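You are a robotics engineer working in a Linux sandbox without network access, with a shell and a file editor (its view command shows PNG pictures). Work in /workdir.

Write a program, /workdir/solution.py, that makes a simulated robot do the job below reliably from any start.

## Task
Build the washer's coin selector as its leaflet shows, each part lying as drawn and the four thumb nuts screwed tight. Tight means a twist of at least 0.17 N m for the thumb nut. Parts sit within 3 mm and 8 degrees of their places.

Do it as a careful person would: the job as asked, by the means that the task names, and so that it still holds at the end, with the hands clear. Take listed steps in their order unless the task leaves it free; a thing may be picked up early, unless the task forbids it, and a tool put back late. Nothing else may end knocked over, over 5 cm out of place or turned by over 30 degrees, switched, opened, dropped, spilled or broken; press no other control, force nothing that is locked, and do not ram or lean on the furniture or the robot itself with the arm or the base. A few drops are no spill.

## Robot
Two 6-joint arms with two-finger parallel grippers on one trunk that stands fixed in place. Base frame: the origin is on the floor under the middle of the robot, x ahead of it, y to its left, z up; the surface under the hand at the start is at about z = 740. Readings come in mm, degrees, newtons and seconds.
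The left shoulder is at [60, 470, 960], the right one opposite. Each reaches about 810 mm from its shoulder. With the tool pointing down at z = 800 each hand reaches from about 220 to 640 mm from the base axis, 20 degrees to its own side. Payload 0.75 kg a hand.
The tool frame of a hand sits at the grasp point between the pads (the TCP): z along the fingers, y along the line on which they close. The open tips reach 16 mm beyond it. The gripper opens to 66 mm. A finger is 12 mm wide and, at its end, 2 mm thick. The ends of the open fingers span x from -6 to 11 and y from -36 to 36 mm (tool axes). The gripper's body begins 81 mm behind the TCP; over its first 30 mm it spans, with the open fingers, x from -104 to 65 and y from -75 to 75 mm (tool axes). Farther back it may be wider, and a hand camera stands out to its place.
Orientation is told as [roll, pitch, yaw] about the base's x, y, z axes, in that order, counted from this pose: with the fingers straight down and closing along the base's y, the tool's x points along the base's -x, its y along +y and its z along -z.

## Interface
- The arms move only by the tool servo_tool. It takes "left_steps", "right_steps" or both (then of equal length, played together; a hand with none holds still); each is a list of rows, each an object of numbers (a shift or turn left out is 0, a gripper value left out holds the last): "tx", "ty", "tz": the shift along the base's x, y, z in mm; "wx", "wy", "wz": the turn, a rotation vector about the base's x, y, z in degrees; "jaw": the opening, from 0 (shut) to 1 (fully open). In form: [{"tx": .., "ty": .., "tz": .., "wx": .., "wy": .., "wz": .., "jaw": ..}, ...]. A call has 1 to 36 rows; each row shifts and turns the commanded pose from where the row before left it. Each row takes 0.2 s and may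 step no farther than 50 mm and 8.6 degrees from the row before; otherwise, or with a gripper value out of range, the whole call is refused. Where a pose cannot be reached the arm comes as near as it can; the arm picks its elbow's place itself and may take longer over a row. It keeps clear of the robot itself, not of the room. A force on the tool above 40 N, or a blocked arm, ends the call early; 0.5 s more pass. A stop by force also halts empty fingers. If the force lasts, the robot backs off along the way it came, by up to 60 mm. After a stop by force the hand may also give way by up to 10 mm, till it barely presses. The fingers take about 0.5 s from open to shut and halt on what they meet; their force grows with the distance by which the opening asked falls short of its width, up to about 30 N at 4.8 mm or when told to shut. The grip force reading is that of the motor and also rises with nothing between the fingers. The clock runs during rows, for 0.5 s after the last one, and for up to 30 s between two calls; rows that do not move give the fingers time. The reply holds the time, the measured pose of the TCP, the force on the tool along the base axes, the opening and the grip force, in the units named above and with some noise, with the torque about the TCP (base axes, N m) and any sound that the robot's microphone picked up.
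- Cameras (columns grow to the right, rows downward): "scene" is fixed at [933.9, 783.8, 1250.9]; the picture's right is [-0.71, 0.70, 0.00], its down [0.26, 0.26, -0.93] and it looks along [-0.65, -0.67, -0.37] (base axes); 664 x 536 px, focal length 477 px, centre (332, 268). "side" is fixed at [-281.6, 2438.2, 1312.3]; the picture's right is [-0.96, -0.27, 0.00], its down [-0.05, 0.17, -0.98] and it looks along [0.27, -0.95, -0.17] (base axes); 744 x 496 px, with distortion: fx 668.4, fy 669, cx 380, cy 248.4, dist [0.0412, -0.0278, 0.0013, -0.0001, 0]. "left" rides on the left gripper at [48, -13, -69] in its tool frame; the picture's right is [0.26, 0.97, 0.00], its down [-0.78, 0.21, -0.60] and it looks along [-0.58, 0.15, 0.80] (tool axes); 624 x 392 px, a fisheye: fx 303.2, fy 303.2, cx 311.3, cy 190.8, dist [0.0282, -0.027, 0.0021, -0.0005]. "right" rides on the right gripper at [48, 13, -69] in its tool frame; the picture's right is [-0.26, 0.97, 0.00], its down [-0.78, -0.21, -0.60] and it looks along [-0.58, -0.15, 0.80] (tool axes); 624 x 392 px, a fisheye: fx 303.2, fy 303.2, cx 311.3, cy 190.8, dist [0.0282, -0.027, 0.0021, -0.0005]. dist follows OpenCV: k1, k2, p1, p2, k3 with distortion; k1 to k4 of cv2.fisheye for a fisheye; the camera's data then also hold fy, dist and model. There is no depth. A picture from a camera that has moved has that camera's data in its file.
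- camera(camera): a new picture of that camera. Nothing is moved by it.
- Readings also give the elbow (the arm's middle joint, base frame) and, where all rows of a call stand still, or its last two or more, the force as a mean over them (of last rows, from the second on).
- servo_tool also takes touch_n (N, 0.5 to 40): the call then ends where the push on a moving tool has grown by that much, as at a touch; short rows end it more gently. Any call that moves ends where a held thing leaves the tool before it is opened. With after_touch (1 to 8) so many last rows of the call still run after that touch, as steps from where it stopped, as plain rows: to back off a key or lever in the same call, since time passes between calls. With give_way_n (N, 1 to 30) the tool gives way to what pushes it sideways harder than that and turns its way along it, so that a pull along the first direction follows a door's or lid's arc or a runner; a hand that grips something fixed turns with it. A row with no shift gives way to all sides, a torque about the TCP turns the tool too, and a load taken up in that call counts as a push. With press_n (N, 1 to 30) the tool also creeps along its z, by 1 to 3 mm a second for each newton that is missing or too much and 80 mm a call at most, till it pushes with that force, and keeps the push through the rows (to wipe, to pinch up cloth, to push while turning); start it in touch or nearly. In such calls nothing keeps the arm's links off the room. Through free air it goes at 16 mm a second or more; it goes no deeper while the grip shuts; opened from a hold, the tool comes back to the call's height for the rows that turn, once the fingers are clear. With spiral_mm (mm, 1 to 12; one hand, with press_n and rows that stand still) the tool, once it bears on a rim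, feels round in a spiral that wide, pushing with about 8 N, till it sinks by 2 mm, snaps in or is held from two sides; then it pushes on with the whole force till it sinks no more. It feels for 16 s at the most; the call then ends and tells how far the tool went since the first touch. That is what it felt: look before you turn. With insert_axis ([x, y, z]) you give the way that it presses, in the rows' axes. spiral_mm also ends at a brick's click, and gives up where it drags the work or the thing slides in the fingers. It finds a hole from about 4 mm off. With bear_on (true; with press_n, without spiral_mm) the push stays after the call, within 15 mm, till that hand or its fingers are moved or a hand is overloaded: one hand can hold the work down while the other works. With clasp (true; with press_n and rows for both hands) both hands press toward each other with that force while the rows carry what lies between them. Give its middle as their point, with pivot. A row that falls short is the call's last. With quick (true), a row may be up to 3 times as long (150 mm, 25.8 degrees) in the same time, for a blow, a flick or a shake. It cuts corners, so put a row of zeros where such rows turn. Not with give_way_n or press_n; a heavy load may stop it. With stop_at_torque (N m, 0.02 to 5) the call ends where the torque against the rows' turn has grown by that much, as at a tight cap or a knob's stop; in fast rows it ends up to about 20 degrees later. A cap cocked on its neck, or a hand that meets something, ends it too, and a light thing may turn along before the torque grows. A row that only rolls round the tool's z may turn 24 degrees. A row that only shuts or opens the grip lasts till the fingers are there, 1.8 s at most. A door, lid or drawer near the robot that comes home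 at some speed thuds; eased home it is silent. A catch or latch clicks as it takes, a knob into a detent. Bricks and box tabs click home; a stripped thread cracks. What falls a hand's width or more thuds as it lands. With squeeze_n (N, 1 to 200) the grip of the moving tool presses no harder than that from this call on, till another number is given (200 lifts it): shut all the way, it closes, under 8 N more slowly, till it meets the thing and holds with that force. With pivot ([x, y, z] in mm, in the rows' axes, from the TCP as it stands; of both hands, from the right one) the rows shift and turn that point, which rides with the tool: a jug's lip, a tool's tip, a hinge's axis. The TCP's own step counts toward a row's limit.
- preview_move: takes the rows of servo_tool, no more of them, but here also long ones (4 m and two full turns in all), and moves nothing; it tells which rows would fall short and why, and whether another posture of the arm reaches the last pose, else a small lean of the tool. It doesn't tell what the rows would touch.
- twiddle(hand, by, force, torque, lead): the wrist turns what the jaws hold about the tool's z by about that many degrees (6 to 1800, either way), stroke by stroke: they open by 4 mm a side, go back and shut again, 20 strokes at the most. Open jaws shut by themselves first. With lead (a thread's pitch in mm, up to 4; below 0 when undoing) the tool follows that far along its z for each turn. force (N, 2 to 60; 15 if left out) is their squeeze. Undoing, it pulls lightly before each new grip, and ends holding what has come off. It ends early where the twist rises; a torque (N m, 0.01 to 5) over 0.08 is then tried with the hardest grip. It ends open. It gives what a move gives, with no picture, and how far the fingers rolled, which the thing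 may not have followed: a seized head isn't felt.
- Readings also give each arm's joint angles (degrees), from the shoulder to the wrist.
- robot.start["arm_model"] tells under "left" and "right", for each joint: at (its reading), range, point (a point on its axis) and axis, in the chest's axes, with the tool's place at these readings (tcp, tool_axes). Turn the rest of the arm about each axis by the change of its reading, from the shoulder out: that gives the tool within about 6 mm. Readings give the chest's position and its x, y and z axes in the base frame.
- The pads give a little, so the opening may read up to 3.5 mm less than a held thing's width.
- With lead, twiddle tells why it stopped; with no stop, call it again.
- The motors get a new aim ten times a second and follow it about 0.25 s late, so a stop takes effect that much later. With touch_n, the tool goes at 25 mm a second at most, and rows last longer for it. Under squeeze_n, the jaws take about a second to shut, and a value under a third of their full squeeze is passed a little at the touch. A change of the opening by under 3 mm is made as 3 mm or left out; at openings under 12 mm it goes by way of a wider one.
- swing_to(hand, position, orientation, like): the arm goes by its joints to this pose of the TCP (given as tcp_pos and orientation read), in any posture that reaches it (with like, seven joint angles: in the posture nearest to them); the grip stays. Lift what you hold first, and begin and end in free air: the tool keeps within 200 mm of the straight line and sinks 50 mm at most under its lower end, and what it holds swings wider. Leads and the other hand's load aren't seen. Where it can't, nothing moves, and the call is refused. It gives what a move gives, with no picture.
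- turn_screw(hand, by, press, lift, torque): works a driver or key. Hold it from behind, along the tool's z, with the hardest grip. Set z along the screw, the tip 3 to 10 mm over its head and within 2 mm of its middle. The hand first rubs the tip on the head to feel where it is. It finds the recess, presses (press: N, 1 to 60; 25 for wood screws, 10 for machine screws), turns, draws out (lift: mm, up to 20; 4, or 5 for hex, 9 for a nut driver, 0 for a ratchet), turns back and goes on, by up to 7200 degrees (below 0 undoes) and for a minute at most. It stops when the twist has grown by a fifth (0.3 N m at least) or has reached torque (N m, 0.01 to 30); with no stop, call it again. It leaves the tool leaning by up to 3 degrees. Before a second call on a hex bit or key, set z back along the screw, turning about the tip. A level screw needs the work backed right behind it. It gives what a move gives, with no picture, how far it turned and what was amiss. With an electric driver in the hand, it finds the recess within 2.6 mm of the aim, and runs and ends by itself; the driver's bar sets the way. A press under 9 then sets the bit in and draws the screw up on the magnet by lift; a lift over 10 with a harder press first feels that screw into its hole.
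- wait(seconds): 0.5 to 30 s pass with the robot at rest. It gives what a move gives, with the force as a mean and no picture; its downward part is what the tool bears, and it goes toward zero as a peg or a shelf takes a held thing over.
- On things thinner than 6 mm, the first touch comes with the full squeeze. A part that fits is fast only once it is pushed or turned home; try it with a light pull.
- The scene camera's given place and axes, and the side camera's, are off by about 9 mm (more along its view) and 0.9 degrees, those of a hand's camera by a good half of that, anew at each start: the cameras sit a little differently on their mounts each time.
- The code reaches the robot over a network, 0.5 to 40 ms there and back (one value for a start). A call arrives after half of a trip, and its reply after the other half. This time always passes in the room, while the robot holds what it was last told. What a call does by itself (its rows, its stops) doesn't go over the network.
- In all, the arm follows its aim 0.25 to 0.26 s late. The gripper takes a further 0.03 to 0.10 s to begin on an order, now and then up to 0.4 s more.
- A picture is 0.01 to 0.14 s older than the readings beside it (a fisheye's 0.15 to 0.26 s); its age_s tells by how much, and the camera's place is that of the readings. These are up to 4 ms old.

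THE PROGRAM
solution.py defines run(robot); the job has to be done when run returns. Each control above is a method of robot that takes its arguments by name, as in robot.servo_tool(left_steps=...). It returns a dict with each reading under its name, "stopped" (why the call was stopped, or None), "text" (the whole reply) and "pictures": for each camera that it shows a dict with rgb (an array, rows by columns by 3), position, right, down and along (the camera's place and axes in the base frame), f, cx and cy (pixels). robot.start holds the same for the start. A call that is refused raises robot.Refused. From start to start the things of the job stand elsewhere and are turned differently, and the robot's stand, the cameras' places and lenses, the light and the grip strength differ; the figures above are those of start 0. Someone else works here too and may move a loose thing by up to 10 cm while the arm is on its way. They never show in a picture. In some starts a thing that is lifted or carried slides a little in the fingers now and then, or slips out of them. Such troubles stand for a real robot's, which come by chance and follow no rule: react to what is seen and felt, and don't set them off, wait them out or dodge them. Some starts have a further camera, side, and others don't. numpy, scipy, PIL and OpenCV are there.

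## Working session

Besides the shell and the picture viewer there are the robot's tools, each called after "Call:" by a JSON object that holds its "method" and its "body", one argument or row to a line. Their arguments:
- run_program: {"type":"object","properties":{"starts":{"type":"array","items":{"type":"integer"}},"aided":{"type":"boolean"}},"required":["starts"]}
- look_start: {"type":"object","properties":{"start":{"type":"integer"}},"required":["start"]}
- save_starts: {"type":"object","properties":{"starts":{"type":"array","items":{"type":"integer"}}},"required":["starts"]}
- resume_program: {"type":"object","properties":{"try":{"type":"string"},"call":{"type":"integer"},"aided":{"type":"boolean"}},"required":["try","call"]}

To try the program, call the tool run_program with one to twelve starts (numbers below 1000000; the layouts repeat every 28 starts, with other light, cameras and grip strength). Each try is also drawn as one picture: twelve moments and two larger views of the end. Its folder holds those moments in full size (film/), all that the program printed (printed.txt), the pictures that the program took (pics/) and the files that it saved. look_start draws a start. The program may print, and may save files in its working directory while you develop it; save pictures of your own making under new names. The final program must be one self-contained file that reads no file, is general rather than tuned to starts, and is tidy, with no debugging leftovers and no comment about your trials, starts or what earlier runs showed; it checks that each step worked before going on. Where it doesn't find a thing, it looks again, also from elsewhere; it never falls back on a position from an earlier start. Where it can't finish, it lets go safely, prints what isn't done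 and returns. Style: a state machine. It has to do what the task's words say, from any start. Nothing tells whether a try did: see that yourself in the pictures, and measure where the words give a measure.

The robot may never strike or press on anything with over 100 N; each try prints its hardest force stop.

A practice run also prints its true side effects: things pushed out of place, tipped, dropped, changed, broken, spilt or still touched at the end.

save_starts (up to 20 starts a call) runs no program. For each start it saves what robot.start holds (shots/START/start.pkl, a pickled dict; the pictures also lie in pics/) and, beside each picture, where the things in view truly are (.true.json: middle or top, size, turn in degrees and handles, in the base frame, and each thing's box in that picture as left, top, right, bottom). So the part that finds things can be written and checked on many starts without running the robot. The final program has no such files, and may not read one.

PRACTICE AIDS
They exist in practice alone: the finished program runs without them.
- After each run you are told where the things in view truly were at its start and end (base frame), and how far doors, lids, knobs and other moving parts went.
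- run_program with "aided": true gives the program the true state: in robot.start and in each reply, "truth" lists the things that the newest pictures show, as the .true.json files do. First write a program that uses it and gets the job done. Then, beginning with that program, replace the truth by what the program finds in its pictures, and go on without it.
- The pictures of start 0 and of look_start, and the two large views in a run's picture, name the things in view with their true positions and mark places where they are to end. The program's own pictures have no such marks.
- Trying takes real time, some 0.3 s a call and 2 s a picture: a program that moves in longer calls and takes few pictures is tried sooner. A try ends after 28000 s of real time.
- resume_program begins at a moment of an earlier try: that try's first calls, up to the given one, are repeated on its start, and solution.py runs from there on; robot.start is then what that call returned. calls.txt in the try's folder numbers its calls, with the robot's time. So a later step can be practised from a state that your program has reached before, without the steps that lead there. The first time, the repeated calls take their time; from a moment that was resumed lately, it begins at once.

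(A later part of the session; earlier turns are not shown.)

```bash
cd /workdir && ls && wc -l src/*.py *.py && for s in 0 1 2 4 9 14 18 22; do echo == $s; cat runs/017_start$s/notes.txt | cut -c1-220; done
```

```text
Vs.pkl
Vs2.pkl
Vs3.pkl
an1.py
an2.py
an3.py
an4.py
an5.py
an6.py
ba2.py
ba_finger.py
ba_parts.py
ba_plate.py
ba_plate2.py
base_exp.py
build.py
cam.py
dev.py
exp1.py
exp1a.py
exp2.py
exp3.py
exp4.py
exp5.py
exp6.py
harness.py
kin.py
lib0.py
old_d_arm.py
pics
runs
shots
solution.py
src
start0
t1.py
t2.py
t3.py
t4.py
t5.py
t6.py
t7.py
t8.py
t9.py
tr.py
truth_tab.py
vw.py
   241 src/a_geometry.py
   159 src/b_models.py
   163 src/c_vision.py
   243 src/d_arm.py
   125 src/e_calibration.py
    66 src/f_world.py
   162 src/g_plans.py
    13 an1.py
    11 an2.py
    29 an3.py
    31 an4.py
    24 an5.py
    15 an6.py
    42 ba2.py
    70 ba_finger.py
    46 ba_parts.py
    84 ba_plate.py
    54 ba_plate2.py
    35 base_exp.py
     5 build.py
    15 cam.py
    36 dev.py
    93 exp1.py
    68 exp1a.py
    48 exp2.py
    19 exp3.py
    30 exp4.py
    42 exp5.py
    22 exp6.py
    34 harness.py
    26 kin.py
    15 lib0.py
   188 old_d_arm.py
  1217 solution.py
    15 t1.py
    26 t2.py
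     8 t3.py
     8 t4.py
    15 t5.py
    34 t6.py
     8 t7.py
    11 t8.py
    18 t9.py
    13 tr.py
    10 truth_tab.py
    12 vw.py
  3649 total
== 0
[19] mount left [ 0.58 -0.06 -0.04 -7.25  1.76  2.5 ] 0.98
[35] mount right [-0.52  0.39 -0.24  1.2   5.83 -2.61] 0.98
[35] guess [(0.81, array([489., -36.]), 11), (0.73, array([482., -50.]), 7), (0.68, array([479., -53.]), 23), (0.65, array([473., -39.]), 5), (0.64, array([484., -60.]), 27), (0.57, array([476., -64.]), 21), (0.47, array
[37] plate right 0.65 776 [ 0.57  1.42  2.02  1.7  -0.34 -0.34] [ 45.7  -35.78  47.01   0.1   69.19   0.26]
[39] plate right 0.65 730 [-0.41 -0.38 -0.16  0.4   0.25  0.37] [ 42.89 -27.41  33.68   1.44  79.58 -80.93]
[41] plate right 0.63 795 [ 0.08 -0.03  0.07 -1.07 -1.05 -0.06] [ 45.18 -27.52  33.64   1.03  79.55  81.98]
[43] plate right 0.64 829 [ 0.09 -0.13  0.63 -1.45 -0.57 -0.35] [ 44.22 -49.32  85.55   1.01  24.77   1.88]
[45] plate right 0.62 642 [-0.05 -0.19 -0.05  0.98  0.56 -0.7 ] [ 41.16 -29.85  44.09   0.99  81.44   1.78]
[45] cal [488.47 -52.64 760.62] -90.60 [ 0.    0.    0.    0.    0.    0.    0.    0.    0.    0.    0.    0.   -0.09 -0.02  0.03 -0.65 -0.54 -2.28  0.26 -0.11 -0.05  0.28  0.96  1.07]
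[56] plate left 0.72 857 [-2.93  3.29 -0.72  0.55  5.39  3.95] [-50.85 -32.58  44.23  -0.22  58.99  -0.05]
[58] plate left 0.70 846 [-0.28 -0.06  0.01  1.22 -2.54  0.93] [-50.82 -29.11  39.88  -3.2   59.71 -83.91]
[60] plate left 0.68 820 [ 0.02 -0.09 -0.06 -0.79  0.31 -0.69] [-48.25 -29.86  41.3   -3.77  58.93  78.88]
[62] plate left 0.72 917 [-0.16  0.11 -0.21 -1.53  0.33  0.65] [-49.79 -38.2   64.42  -3.38  34.27  -2.18]
[64] plate left 0.70 667 [-0.07  0.24 -0.09 -0.37  0.06  0.1 ] [-47.77 -25.26  34.54  -2.97  75.96  -3.23]
[64] cal [484.32 -48.42 760.77] -90.16 [-0.95  0.64 -0.29  3.09 -0.05  2.99 -0.28 -0.21  0.07 -0.94  1.29 -0.4   0.47 -0.07  0.04 -0.65 -0.52 -2.17  0.28 -0.09 -0.05  0.27  1.03  1.23]
== 1
[19] mount left [ 0.22 -0.57 -0.11 -2.63  1.61 -3.75] 0.98
[35] mount right [ 0.06  0.01 -0.54 -1.7   1.87 -1.79] 0.98
[35] guess [(0.75, array([479., -41.]), 23), (0.73, array([495., -49.]), 27), (0.7, array([486., -61.]), 7), (0.68, array([485., -54.]), 11), (0.58, array([469., -53.]), 21), (0.57, array([494., -44.]), 25), (0.56, array
[37] plate right 0.63 811 [ 4.01  0.71 -0.98 -2.4  -2.1   3.65] [ 46.05 -31.26  37.42   0.17  79.16   0.3 ]
[39] plate right 0.65 729 [-0.2   0.68  0.01 -1.56  1.52 -0.69] [ 42.35 -30.42  39.22   3.3   74.26 -80.95]
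[41] plate right 0.65 807 [ 0.61  0.58 -0.1  -1.93  2.91  0.35] [ 45.23 -29.87  38.56   2.32  74.64  83.3 ]
[43] plate right 0.57 855 [1.06 1.29 0.71 0.63 3.8  0.1 ] [ 43.74 -51.36  89.27   3.86  20.21   0.64]
[45] plate right 0.61 667 [ 0.24 -0.03  0.17 -0.41  0.58 -0.53] [ 40.86 -25.14  35.02   2.64  88.27   5.22]
[45] cal [483.77 -56.61 760.86] -90.76 [ 0.    0.    0.    0.    0.    0.    0.    0.    0.    0.    0.    0.    0.04  0.24  0.07 -2.44  1.68 -4.95  0.24  0.08 -0.11 -0.14  0.01  0.16]
[56] plate left 0.69 864 [-1.81 -0.28  0.65 -4.16  5.44  5.26] [-51.44 -33.07  44.7    0.05  58.94   0.25]
[58] plate left 0.69 830 [-0.21  0.13 -0.   -1.39 -0.8  -0.51] [-51.8  -29.77  41.4   -0.41  57.1  -81.18]
[60] plate left 0.67 795 [ 0.06 -0.04 -0.17 -2.72  0.12 -0.9 ] [-49.6  -29.5   40.84  -1.37  57.22  81.58]
[62] plate left 0.70 902 [-0.05 -0.1  -0.04 -0.7   0.72  0.53] [-50.83 -38.14  65.08  -0.78  31.76   0.05]
[64] plate left 0.66 688 [-0.04  0.33 -0.19 -1.36 -0.32 -0.32] [-48.67 -25.41  35.54  -0.55  73.42  -0.23]
[64] cal [477.5  -51.   761.08] -89.86 [-0.5   0.48 -0.71  0.82  2.1  -0.21 -0.   -0.09 -0.    0.5  -0.24 -0.09  0.86  0.15  0.16 -2.48  1.68 -5.01  0.22  0.09 -0.11 -0.18 -0.11  0.32]
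== 2
[19] mount left [-0.08 -0.13  0.21  0.41  1.81 -5.04] 0.98
[35] mount right [-0.58  0.54 -0.02  0.37  6.77  1.45] 0.97
[35] guess [(0.84, array([504.,  33.]), 27), (0.82, array([462.,  44.]), 11), (0.81, array([480.,  50.]), 7), (0.78, array([494.,  46.]), 23), (0.59, array([473.,  40.]), 5), (0.54, array([468.,  52.]), 9), (0.52, array(
[37] plate left 0.71 761 [ 0.77  0.91  1.07 -1.86  0.47 -0.73] [-45.08 -33.64  42.57  -0.18  71.43  -0.49]
[39] plate left 0.67 748 [-0.09  0.16 -0.08  0.29 -1.2  -0.74] [-45.51 -26.83  32.61   0.01  80.56 -81.07]
[41] plate left 0.68 683 [-0.17  0.34 -0.24 -2.98  0.99  0.74] [-43.05 -28.11  34.36  -0.39  79.83  81.9 ]
[43] plate left 0.73 865 [-0.04  0.03  0.04 -1.    1.72  0.5 ] [-43.96 -49.86  86.68  -1.14  24.53   4.97]
[45] plate left 0.68 609 [-0.09  0.05 -0.05  0.13  0.37 -0.36] [-41.   -30.65  45.37  -0.86  81.42   4.44]
[45] cal [491.32  53.76 761.59] -89.69 [-0.08  0.29 -0.7   1.1  -0.52 -4.54  0.09 -0.01 -0.1  -0.    1.01  0.19  0.    0.    0.    0.    0.    0.    0.    0.    0.    0.    0.    0.  ]
[56] plate right 0.65 801 [ 0.77 -0.56  0.84 -1.25 -2.42  0.81] [ 50.92 -31.88  43.38   0.15  58.98  -0.01]
[58] plate right 0.63 772 [-0.26 -0.1  -0.12  0.   -0.73 -0.17] [ 50.24 -29.15  41.07  -0.72  57.23 -76.94]
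[60] plate right 0.69 826 [ 0.18  0.26  0.19 -1.14 -0.01 -0.19] [ 52.46 -28.56  39.72  -1.78  58.07  85.65]
[62] plate right 0.62 819 [ 0.07  0.08  0.07 -1.27 -1.62 -0.43] [ 51.25 -37.25  63.61  -0.91  33.03   3.81]
[64] plate right 0.62 733 [-0.09 -0.1  -0.07  0.58 -0.02  0.5 ] [ 49.17 -24.24  33.75  -1.44  74.67   4.41]
[64] cal [484.92  47.28 761.49] -90.63 [-0.96  0.3  -0.7   1.11 -0.52 -4.49  0.1  -0.03 -0.1   0.03  1.05  0.15 -0.79 -0.31  0.01  1.25  1.32 -4.63 -0.02 -0.14 -0.1   0.12 -0.15  1.2 ]
== 4
[19] mount left [ 0.33  0.04 -0.21 -0.91  9.19 -3.67] 0.99
[35] mount right [ -0.05   0.18  -0.18  12.1    2.72 -14.1 ] 0.98
[35] guess [(0.72, array([467., 106.]), 21), (0.71, array([478.,  99.]), 7), (0.67, array([473., 103.]), 11), (0.66, array([476., 100.]), 9), (0.64, array([470.,  98.]), 5), (0.62, array([483., 107.]), 23), (0.57, array(
[37] plate left 0.57 881 [-0.31  1.35  0.74  1.78  2.01 -1.08] [-42.32 -38.4   49.78  -0.12  78.9   -0.46]
[39] plate left 0.58 769 [-0.42 -0.09 -0.29  2.55  0.22 -0.83] [-41.92 -29.08  36.92  -1.16  83.4  -81.22]
[41] plate left 0.60 714 [-0.32  0.16 -0.18  0.12 -0.68  0.29] [-39.09 -30.92  40.25  -1.31  81.41  82.24]
[43] plate left 0.63 867 [-0.3   0.27  0.04  1.1   0.71  0.97] [-40.46 -54.94  95.9   -1.17  19.67   0.62]
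[45] plate left 0.64 597 [ 0.08 -0.4   0.16  0.08  0.12  0.06] [-36.65 -32.67  49.53  -1.94  83.72   0.09]
[45] cal [489.83 107.52 761.65] -89.37 [-0.01 -0.16 -0.01  1.68 -0.14 -0.43  0.06 -0.08 -0.01  0.02  1.73  0.37  0.    0.    0.    0.    0.    0.    0.    0.    0.    0.    0.    0.  ]
[56] plate right 0.66 687 [  3.41   2.56   3.58  -1.98 -10.     5.29] [ 53.56 -24.98  31.75   0.09  58.65   0.01]
[58] plate right 0.68 712 [ 0.16  0.25  0.34 -4.2   0.98 -0.54] [ 50.37 -24.13  33.07   5.19  56.43 -82.83]
[60] plate right 0.69 755 [ 0.4   0.54  0.46 -3.42  4.14  0.92] [ 52.7  -25.99  36.1    3.65  54.25  79.49]
[62] plate right 0.67 757 [ 0.21  0.25  0.19 -3.28 -0.69  0.42] [ 51.67 -30.39  49.66   4.94  40.15  -2.19]
[64] plate right 0.69 800 [ 0.16  0.36  0.17 -0.91  0.76 -0.  ] [ 50.35 -27.81  41.63   3.99  60.56  -0.25]
[64] cal [482.01  98.27 761.28] -90.27 [-1.24 -0.11 -0.05  1.66 -0.14 -0.73 -0.01 -0.06 -0.02  0.    1.47  0.4   1.34  0.74 -0.56 -4.15  0.57  0.86  0.08  0.15  0.02  0.34  0.24 -0.81]
== 9
[19] mount left [ 0.62  0.08 -0.   -1.4  -5.14  3.28] 0.98
[35] mount right [-0.6  -0.37  0.06 -0.29  0.55 -4.73] 0.98
[35] guess [(0.84, array([489.,  32.]), 27), (0.76, array([479.,  55.]), 7), (0.75, array([484.,  46.]), 23), (0.73, array([476.,  58.]), 11), (0.59, array([475.,  34.]), 21), (0.58, array([476.,  55.]), 9), (0.57, array
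[37] plate left 0.65 813 [ 0.46  1.69 -0.26  0.44  1.99 -0.4 ] [-45.92 -35.7   46.71   0.15  69.4    0.02]
[39] plate left 0.65 748 [-0.02  0.13  0.07 -0.36 -2.44 -0.65] [-45.21 -26.71  32.22  -0.99  81.16 -81.15]
[41] plate left 0.64 697 [-0.23  0.33 -0.6  -1.59  0.61  0.51] [-42.7  -26.86  31.93  -0.52  80.86  81.14]
[43] plate left 0.67 864 [-0.46  0.63 -0.52  0.7  -1.49  0.52] [-43.81 -49.68  86.55  -0.68  24.71   1.91]
[45] plate left 0.64 594 [-0.04 -0.    0.04  0.05 -0.31 -0.44] [-40.83 -30.01  44.05  -1.07  82.49   0.95]
[45] cal [492.86  54.21 761.28] -89.55 [ 0.02  0.11 -0.14  1.21 -1.1  -1.09  0.12 -0.14 -0.02 -0.99  0.4   0.35  0.    0.    0.    0.    0.    0.    0.    0.    0.    0.    0.    0.  ]
[56] plate right 0.58 798 [ 1.93  2.61  1.31  1.99 -1.69  0.35] [ 50.73 -31.44  42.05   0.18  59.92   0.16]
[58] plate right 0.61 763 [-0.15 -0.23 -0.07 -0.86  0.32 -0.81] [ 48.34 -28.78  39.76   2.96  59.43 -79.62]
[60] plate right 0.61 834 [ 0.33  0.14  0.28 -2.48  0.87 -0.6 ] [ 50.75 -29.02  40.49   1.85  59.01  83.49]
[62] plate right 0.60 814 [ 0.21  0.17  0.12 -3.05 -1.81 -0.43] [ 49.45 -37.01  63.1    3.07  34.56   0.74]
[64] plate right 0.59 718 [-0.04  0.32 -0.19 -0.48  0.02  0.15] [ 47.56 -24.    33.16   1.98  76.5    2.3 ]
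[64] cal [486.57  47.8  761.23] -90.34 [-0.83  0.11 -0.14  1.2  -1.09 -1.14  0.1  -0.13 -0.03 -1.01  0.34  0.38  0.65  0.25 -0.58 -2.05  0.23 -2.49  0.14 -0.14 -0.06 -0.    0.87  0.51]
== 14
[19] mount left [-0.   -0.03  0.65  1.88 -1.85 -0.16] 0.98
[35] mount right [-0.18  0.16  0.04  3.86  2.15  2.32] 0.98
[35] guess [(0.83, array([468., -53.]), 11), (0.77, array([491., -49.]), 23), (0.76, array([495., -48.]), 27), (0.71, array([472., -52.]), 7), (0.58, array([493., -55.]), 25), (0.53, array([488., -52.]), 21), (0.51, arra
[37] plate right 0.61 841 [-0.4  -2.01 -0.98 -1.5  -0.38  0.35] [ 46.14 -36.19  46.93  -0.06  74.66   0.01]
[39] plate right 0.66 714 [-0.14 -0.15 -0.12 -0.06  1.18  0.72] [ 44.18 -28.93  36.81  -1.73  76.42 -81.07]
[41] plate right 0.60 773 [ 0.12 -0.26 -0.3  -0.51  0.89 -2.39] [ 46.69 -27.91  35.33  -2.02  77.25  81.57]
[43] plate right 0.65 782 [-0.17 -0.39  0.24 -1.27 -0.57  0.13] [ 45.65 -49.66  86.5   -2.61  22.36   3.14]
[45] plate right 0.64 624 [-0.19 -0.21  0.09  0.61  0.64  0.89] [ 42.74 -24.46  34.41  -1.88  88.95   1.74]
[45] cal [475.17 -47.37 760.84] -89.48 [ 0.    0.    0.    0.    0.    0.    0.    0.    0.    0.    0.    0.   -0.11 -0.63  0.84  1.87  1.04 -2.   -0.06 -0.03 -0.04 -0.1   0.02  0.59]
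[56] plate left 0.71 832 [-0.21  1.27 -1.75  2.51 -0.76  0.71] [-51.65 -28.61  35.28  -0.05  68.76  -0.07]
[58] plate left 0.69 776 [ 0.05  0.25 -0.09 -0.17 -0.78  0.03] [-51.36 -28.27  38.88  -1.12  60.23 -78.73]
[60] plate left 0.66 742 [ 0.06 -0.2  -0.12 -1.85 -0.02 -0.86] [-48.83 -28.62  38.59  -2.2   60.73  83.62]
[62] plate left 0.69 845 [-0.14 -0.    0.47  0.93 -0.88  0.63] [-50.44 -37.6   64.03  -1.07  34.47   1.64]
[64] plate left 0.67 710 [-0.09  0.2  -0.18 -0.85 -0.21  0.03] [-48.23 -24.12  32.97  -1.5   76.99   2.24]
[64] cal [481.77 -52.93 760.79] -90.39 [-0.96  0.34 -0.16  1.67 -0.72 -2.53  0.06 -0.01 -0.06  0.1   0.55 -0.58 -0.94 -0.5   0.69  1.88  1.   -1.92 -0.04 -0.   -0.04 -0.12  0.02  0.42]
== 18
[19] mount left [ -0.16  -0.25   0.09  -0.49   0.07 -11.46] 0.98
[35] mount right [-0.27  0.5  -0.16  9.69 -0.7  -7.56] 0.98
[35] guess [(0.82, array([534.,  51.]), 23), (0.82, array([545.,  47.]), 7), (0.67, array([539.,  44.]), 27), (0.66, array([536.,  53.]), 9), (0.55, array([538.,  39.]), 11), (0.46, array([539.,  45.]), 25), (0.45, array
[37] plate left 0.68 904 [ 1.52 -3.22  3.73 -3.04 -3.38  0.41] [-41.89 -30.44  36.99  -0.02  73.72  -0.24]
[39] plate left 0.68 778 [-0.17  0.03 -0.2   0.11 -1.28  0.12] [-44.02 -32.16  44.83   3.56  61.54 -80.62]
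[41] plate left 0.70 746 [ 0.17 -0.15 -0.01 -0.88  1.47 -0.58] [-41.38 -32.77  45.76   2.94  60.64  81.19]
[43] plate left 0.72 898 [ 0.19 -0.07  0.27  1.58  0.68  0.24] [-42.93 -44.44  77.36   3.6   26.35   0.09]
[45] plate left 0.70 677 [ 0.13 -0.04  0.02  0.15  0.33  0.07] [-39.6  -27.28  39.27   2.68  77.1    1.11]
[45] cal [527.12  41.49 761.3 ] -90.06 [ 0.06  0.36 -1.06 -2.94  2.04 -1.01  0.09 -0.16 -0.02 -0.72  0.68  0.47  0.    0.    0.    0.    0.    0.    0.    0.    0.    0.    0.    0.  ]
[56] plate right 0.63 818 [ 1.15  0.57  3.68 -0.94 -3.85  2.86] [ 47.9  -27.82  35.12  -0.12  63.3    0.15]
[58] plate right 0.62 744 [-0.1  -0.26  0.11 -0.29  0.5  -0.02] [ 46.06 -26.09  36.27   1.    54.59 -79.36]
[60] plate right 0.64 733 [ 0.01  0.17  0.03 -0.95  1.01  0.28] [ 48.56 -26.05  36.52  -0.24  54.72  83.05]
[62] plate right 0.67 755 [-0.16 -0.12  0.1  -0.52 -0.19  0.65] [ 47.48 -31.15  51.54   0.19  39.48   2.38]
[64] plate right 0.63 716 [ 0.17  0.5  -0.04 -1.84  0.48 -0.01] [ 45.15 -28.01  42.72  -0.06  60.06   2.27]
[64] cal [534.53  50.17 761.61] -89.20 [ 1.09  0.29 -1.01 -2.93  2.07 -0.85  0.13 -0.15 -0.02 -0.74  0.82  0.45  0.19  0.58 -0.9  -0.3   0.88 -1.87 -0.03 -0.11 -0.04 -0.16  0.23 -0.09]
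== 22
[19] mount left [ 0.26 -0.09 -0.31 -5.06  5.2   7.32] 0.99
[35] mount right [ 0.16 -0.   -0.19 -4.16  0.39 -2.84] 0.99
[35] guess [(0.74, array([ 493., -153.]), 25), (0.71, array([ 478., -150.]), 5), (0.68, array([ 504., -140.]), 23), (0.66, array([ 499., -147.]), 21), (0.53, array([ 496., -136.]), 27), (0.5, array([ 483., -157.]), 7), (
[37] plate right 0.60 834 [-1.35 -3.96  1.65 -0.5   2.09 -2.34] [ 36.43 -40.92  54.27   0.17  76.93  -0.15]
[39] plate right 0.62 688 [-0.52 -0.43 -0.22 -0.35 -0.78  0.9 ] [ 37.58 -39.34  55.72  -3.48  71.51 -81.11]
[41] plate right 0.64 827 [-0.03  0.01  0.07 -0.08  0.42  0.81] [ 40.1  -38.81  55.02  -3.77  71.52  80.8 ]
[43] plate right 0.61 918 [-0.02 -0.06 -0.13  0.98 -1.6  -0.52] [ 39.1  -59.66 104.31  -3.16  13.64  -0.6 ]
[45] plate right 0.58 750 [-0.4  -1.06 -0.21  1.06  0.39 -1.19] [ 34.94 -39.38  62.51  -3.68  74.91  -0.09]
[45] cal [ 471.43 -140.52  760.47] -89.30 [ 0.    0.    0.    0.    0.    0.    0.    0.    0.    0.    0.    0.   -0.08 -0.05 -0.14  3.49  2.42  0.03 -0.08 -0.06  0.    0.12 -0.62  0.4 ]
[56] plate left 0.63 932 [-2.02  1.99 -2.95 -1.98  1.39  5.46] [-56.67 -28.54  41.68   0.1   47.52  -0.56]
[58] plate left 0.66 835 [-0.04  0.14 -0.24 -1.02 -0.19 -1.54] [-56.11 -24.57  37.82  -1.58  41.44 -82.96]
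[60] plate left 0.65 815 [ 0.48 -0.17 -0.05 -3.43  2.68 -3.35] [-54.11 -24.85  39.11  -2.93  40.25  79.67]
[62] plate left 0.64 922 [ 0.02  0.28  0.01 -0.02  0.37  0.  ] [-55.68 -23.87  39.53  -0.47  39.39  -3.77]
[64] plate left 0.67 693 [-0.14  0.46 -0.2  -3.06  0.11 -0.21] [-54.19 -26.43  42.42  -0.81  48.99  -3.67]
[64] cal [ 479.33 -150.03  760.53] -91.05 [-0.64 -0.05  0.55  1.34 -0.08  2.37 -0.09 -0.05  0.05  0.86  0.9   1.36 -1.44 -0.   -0.23  3.52  2.45  0.4  -0.01 -0.05  0.01  0.11 -0.34  0.33]
```

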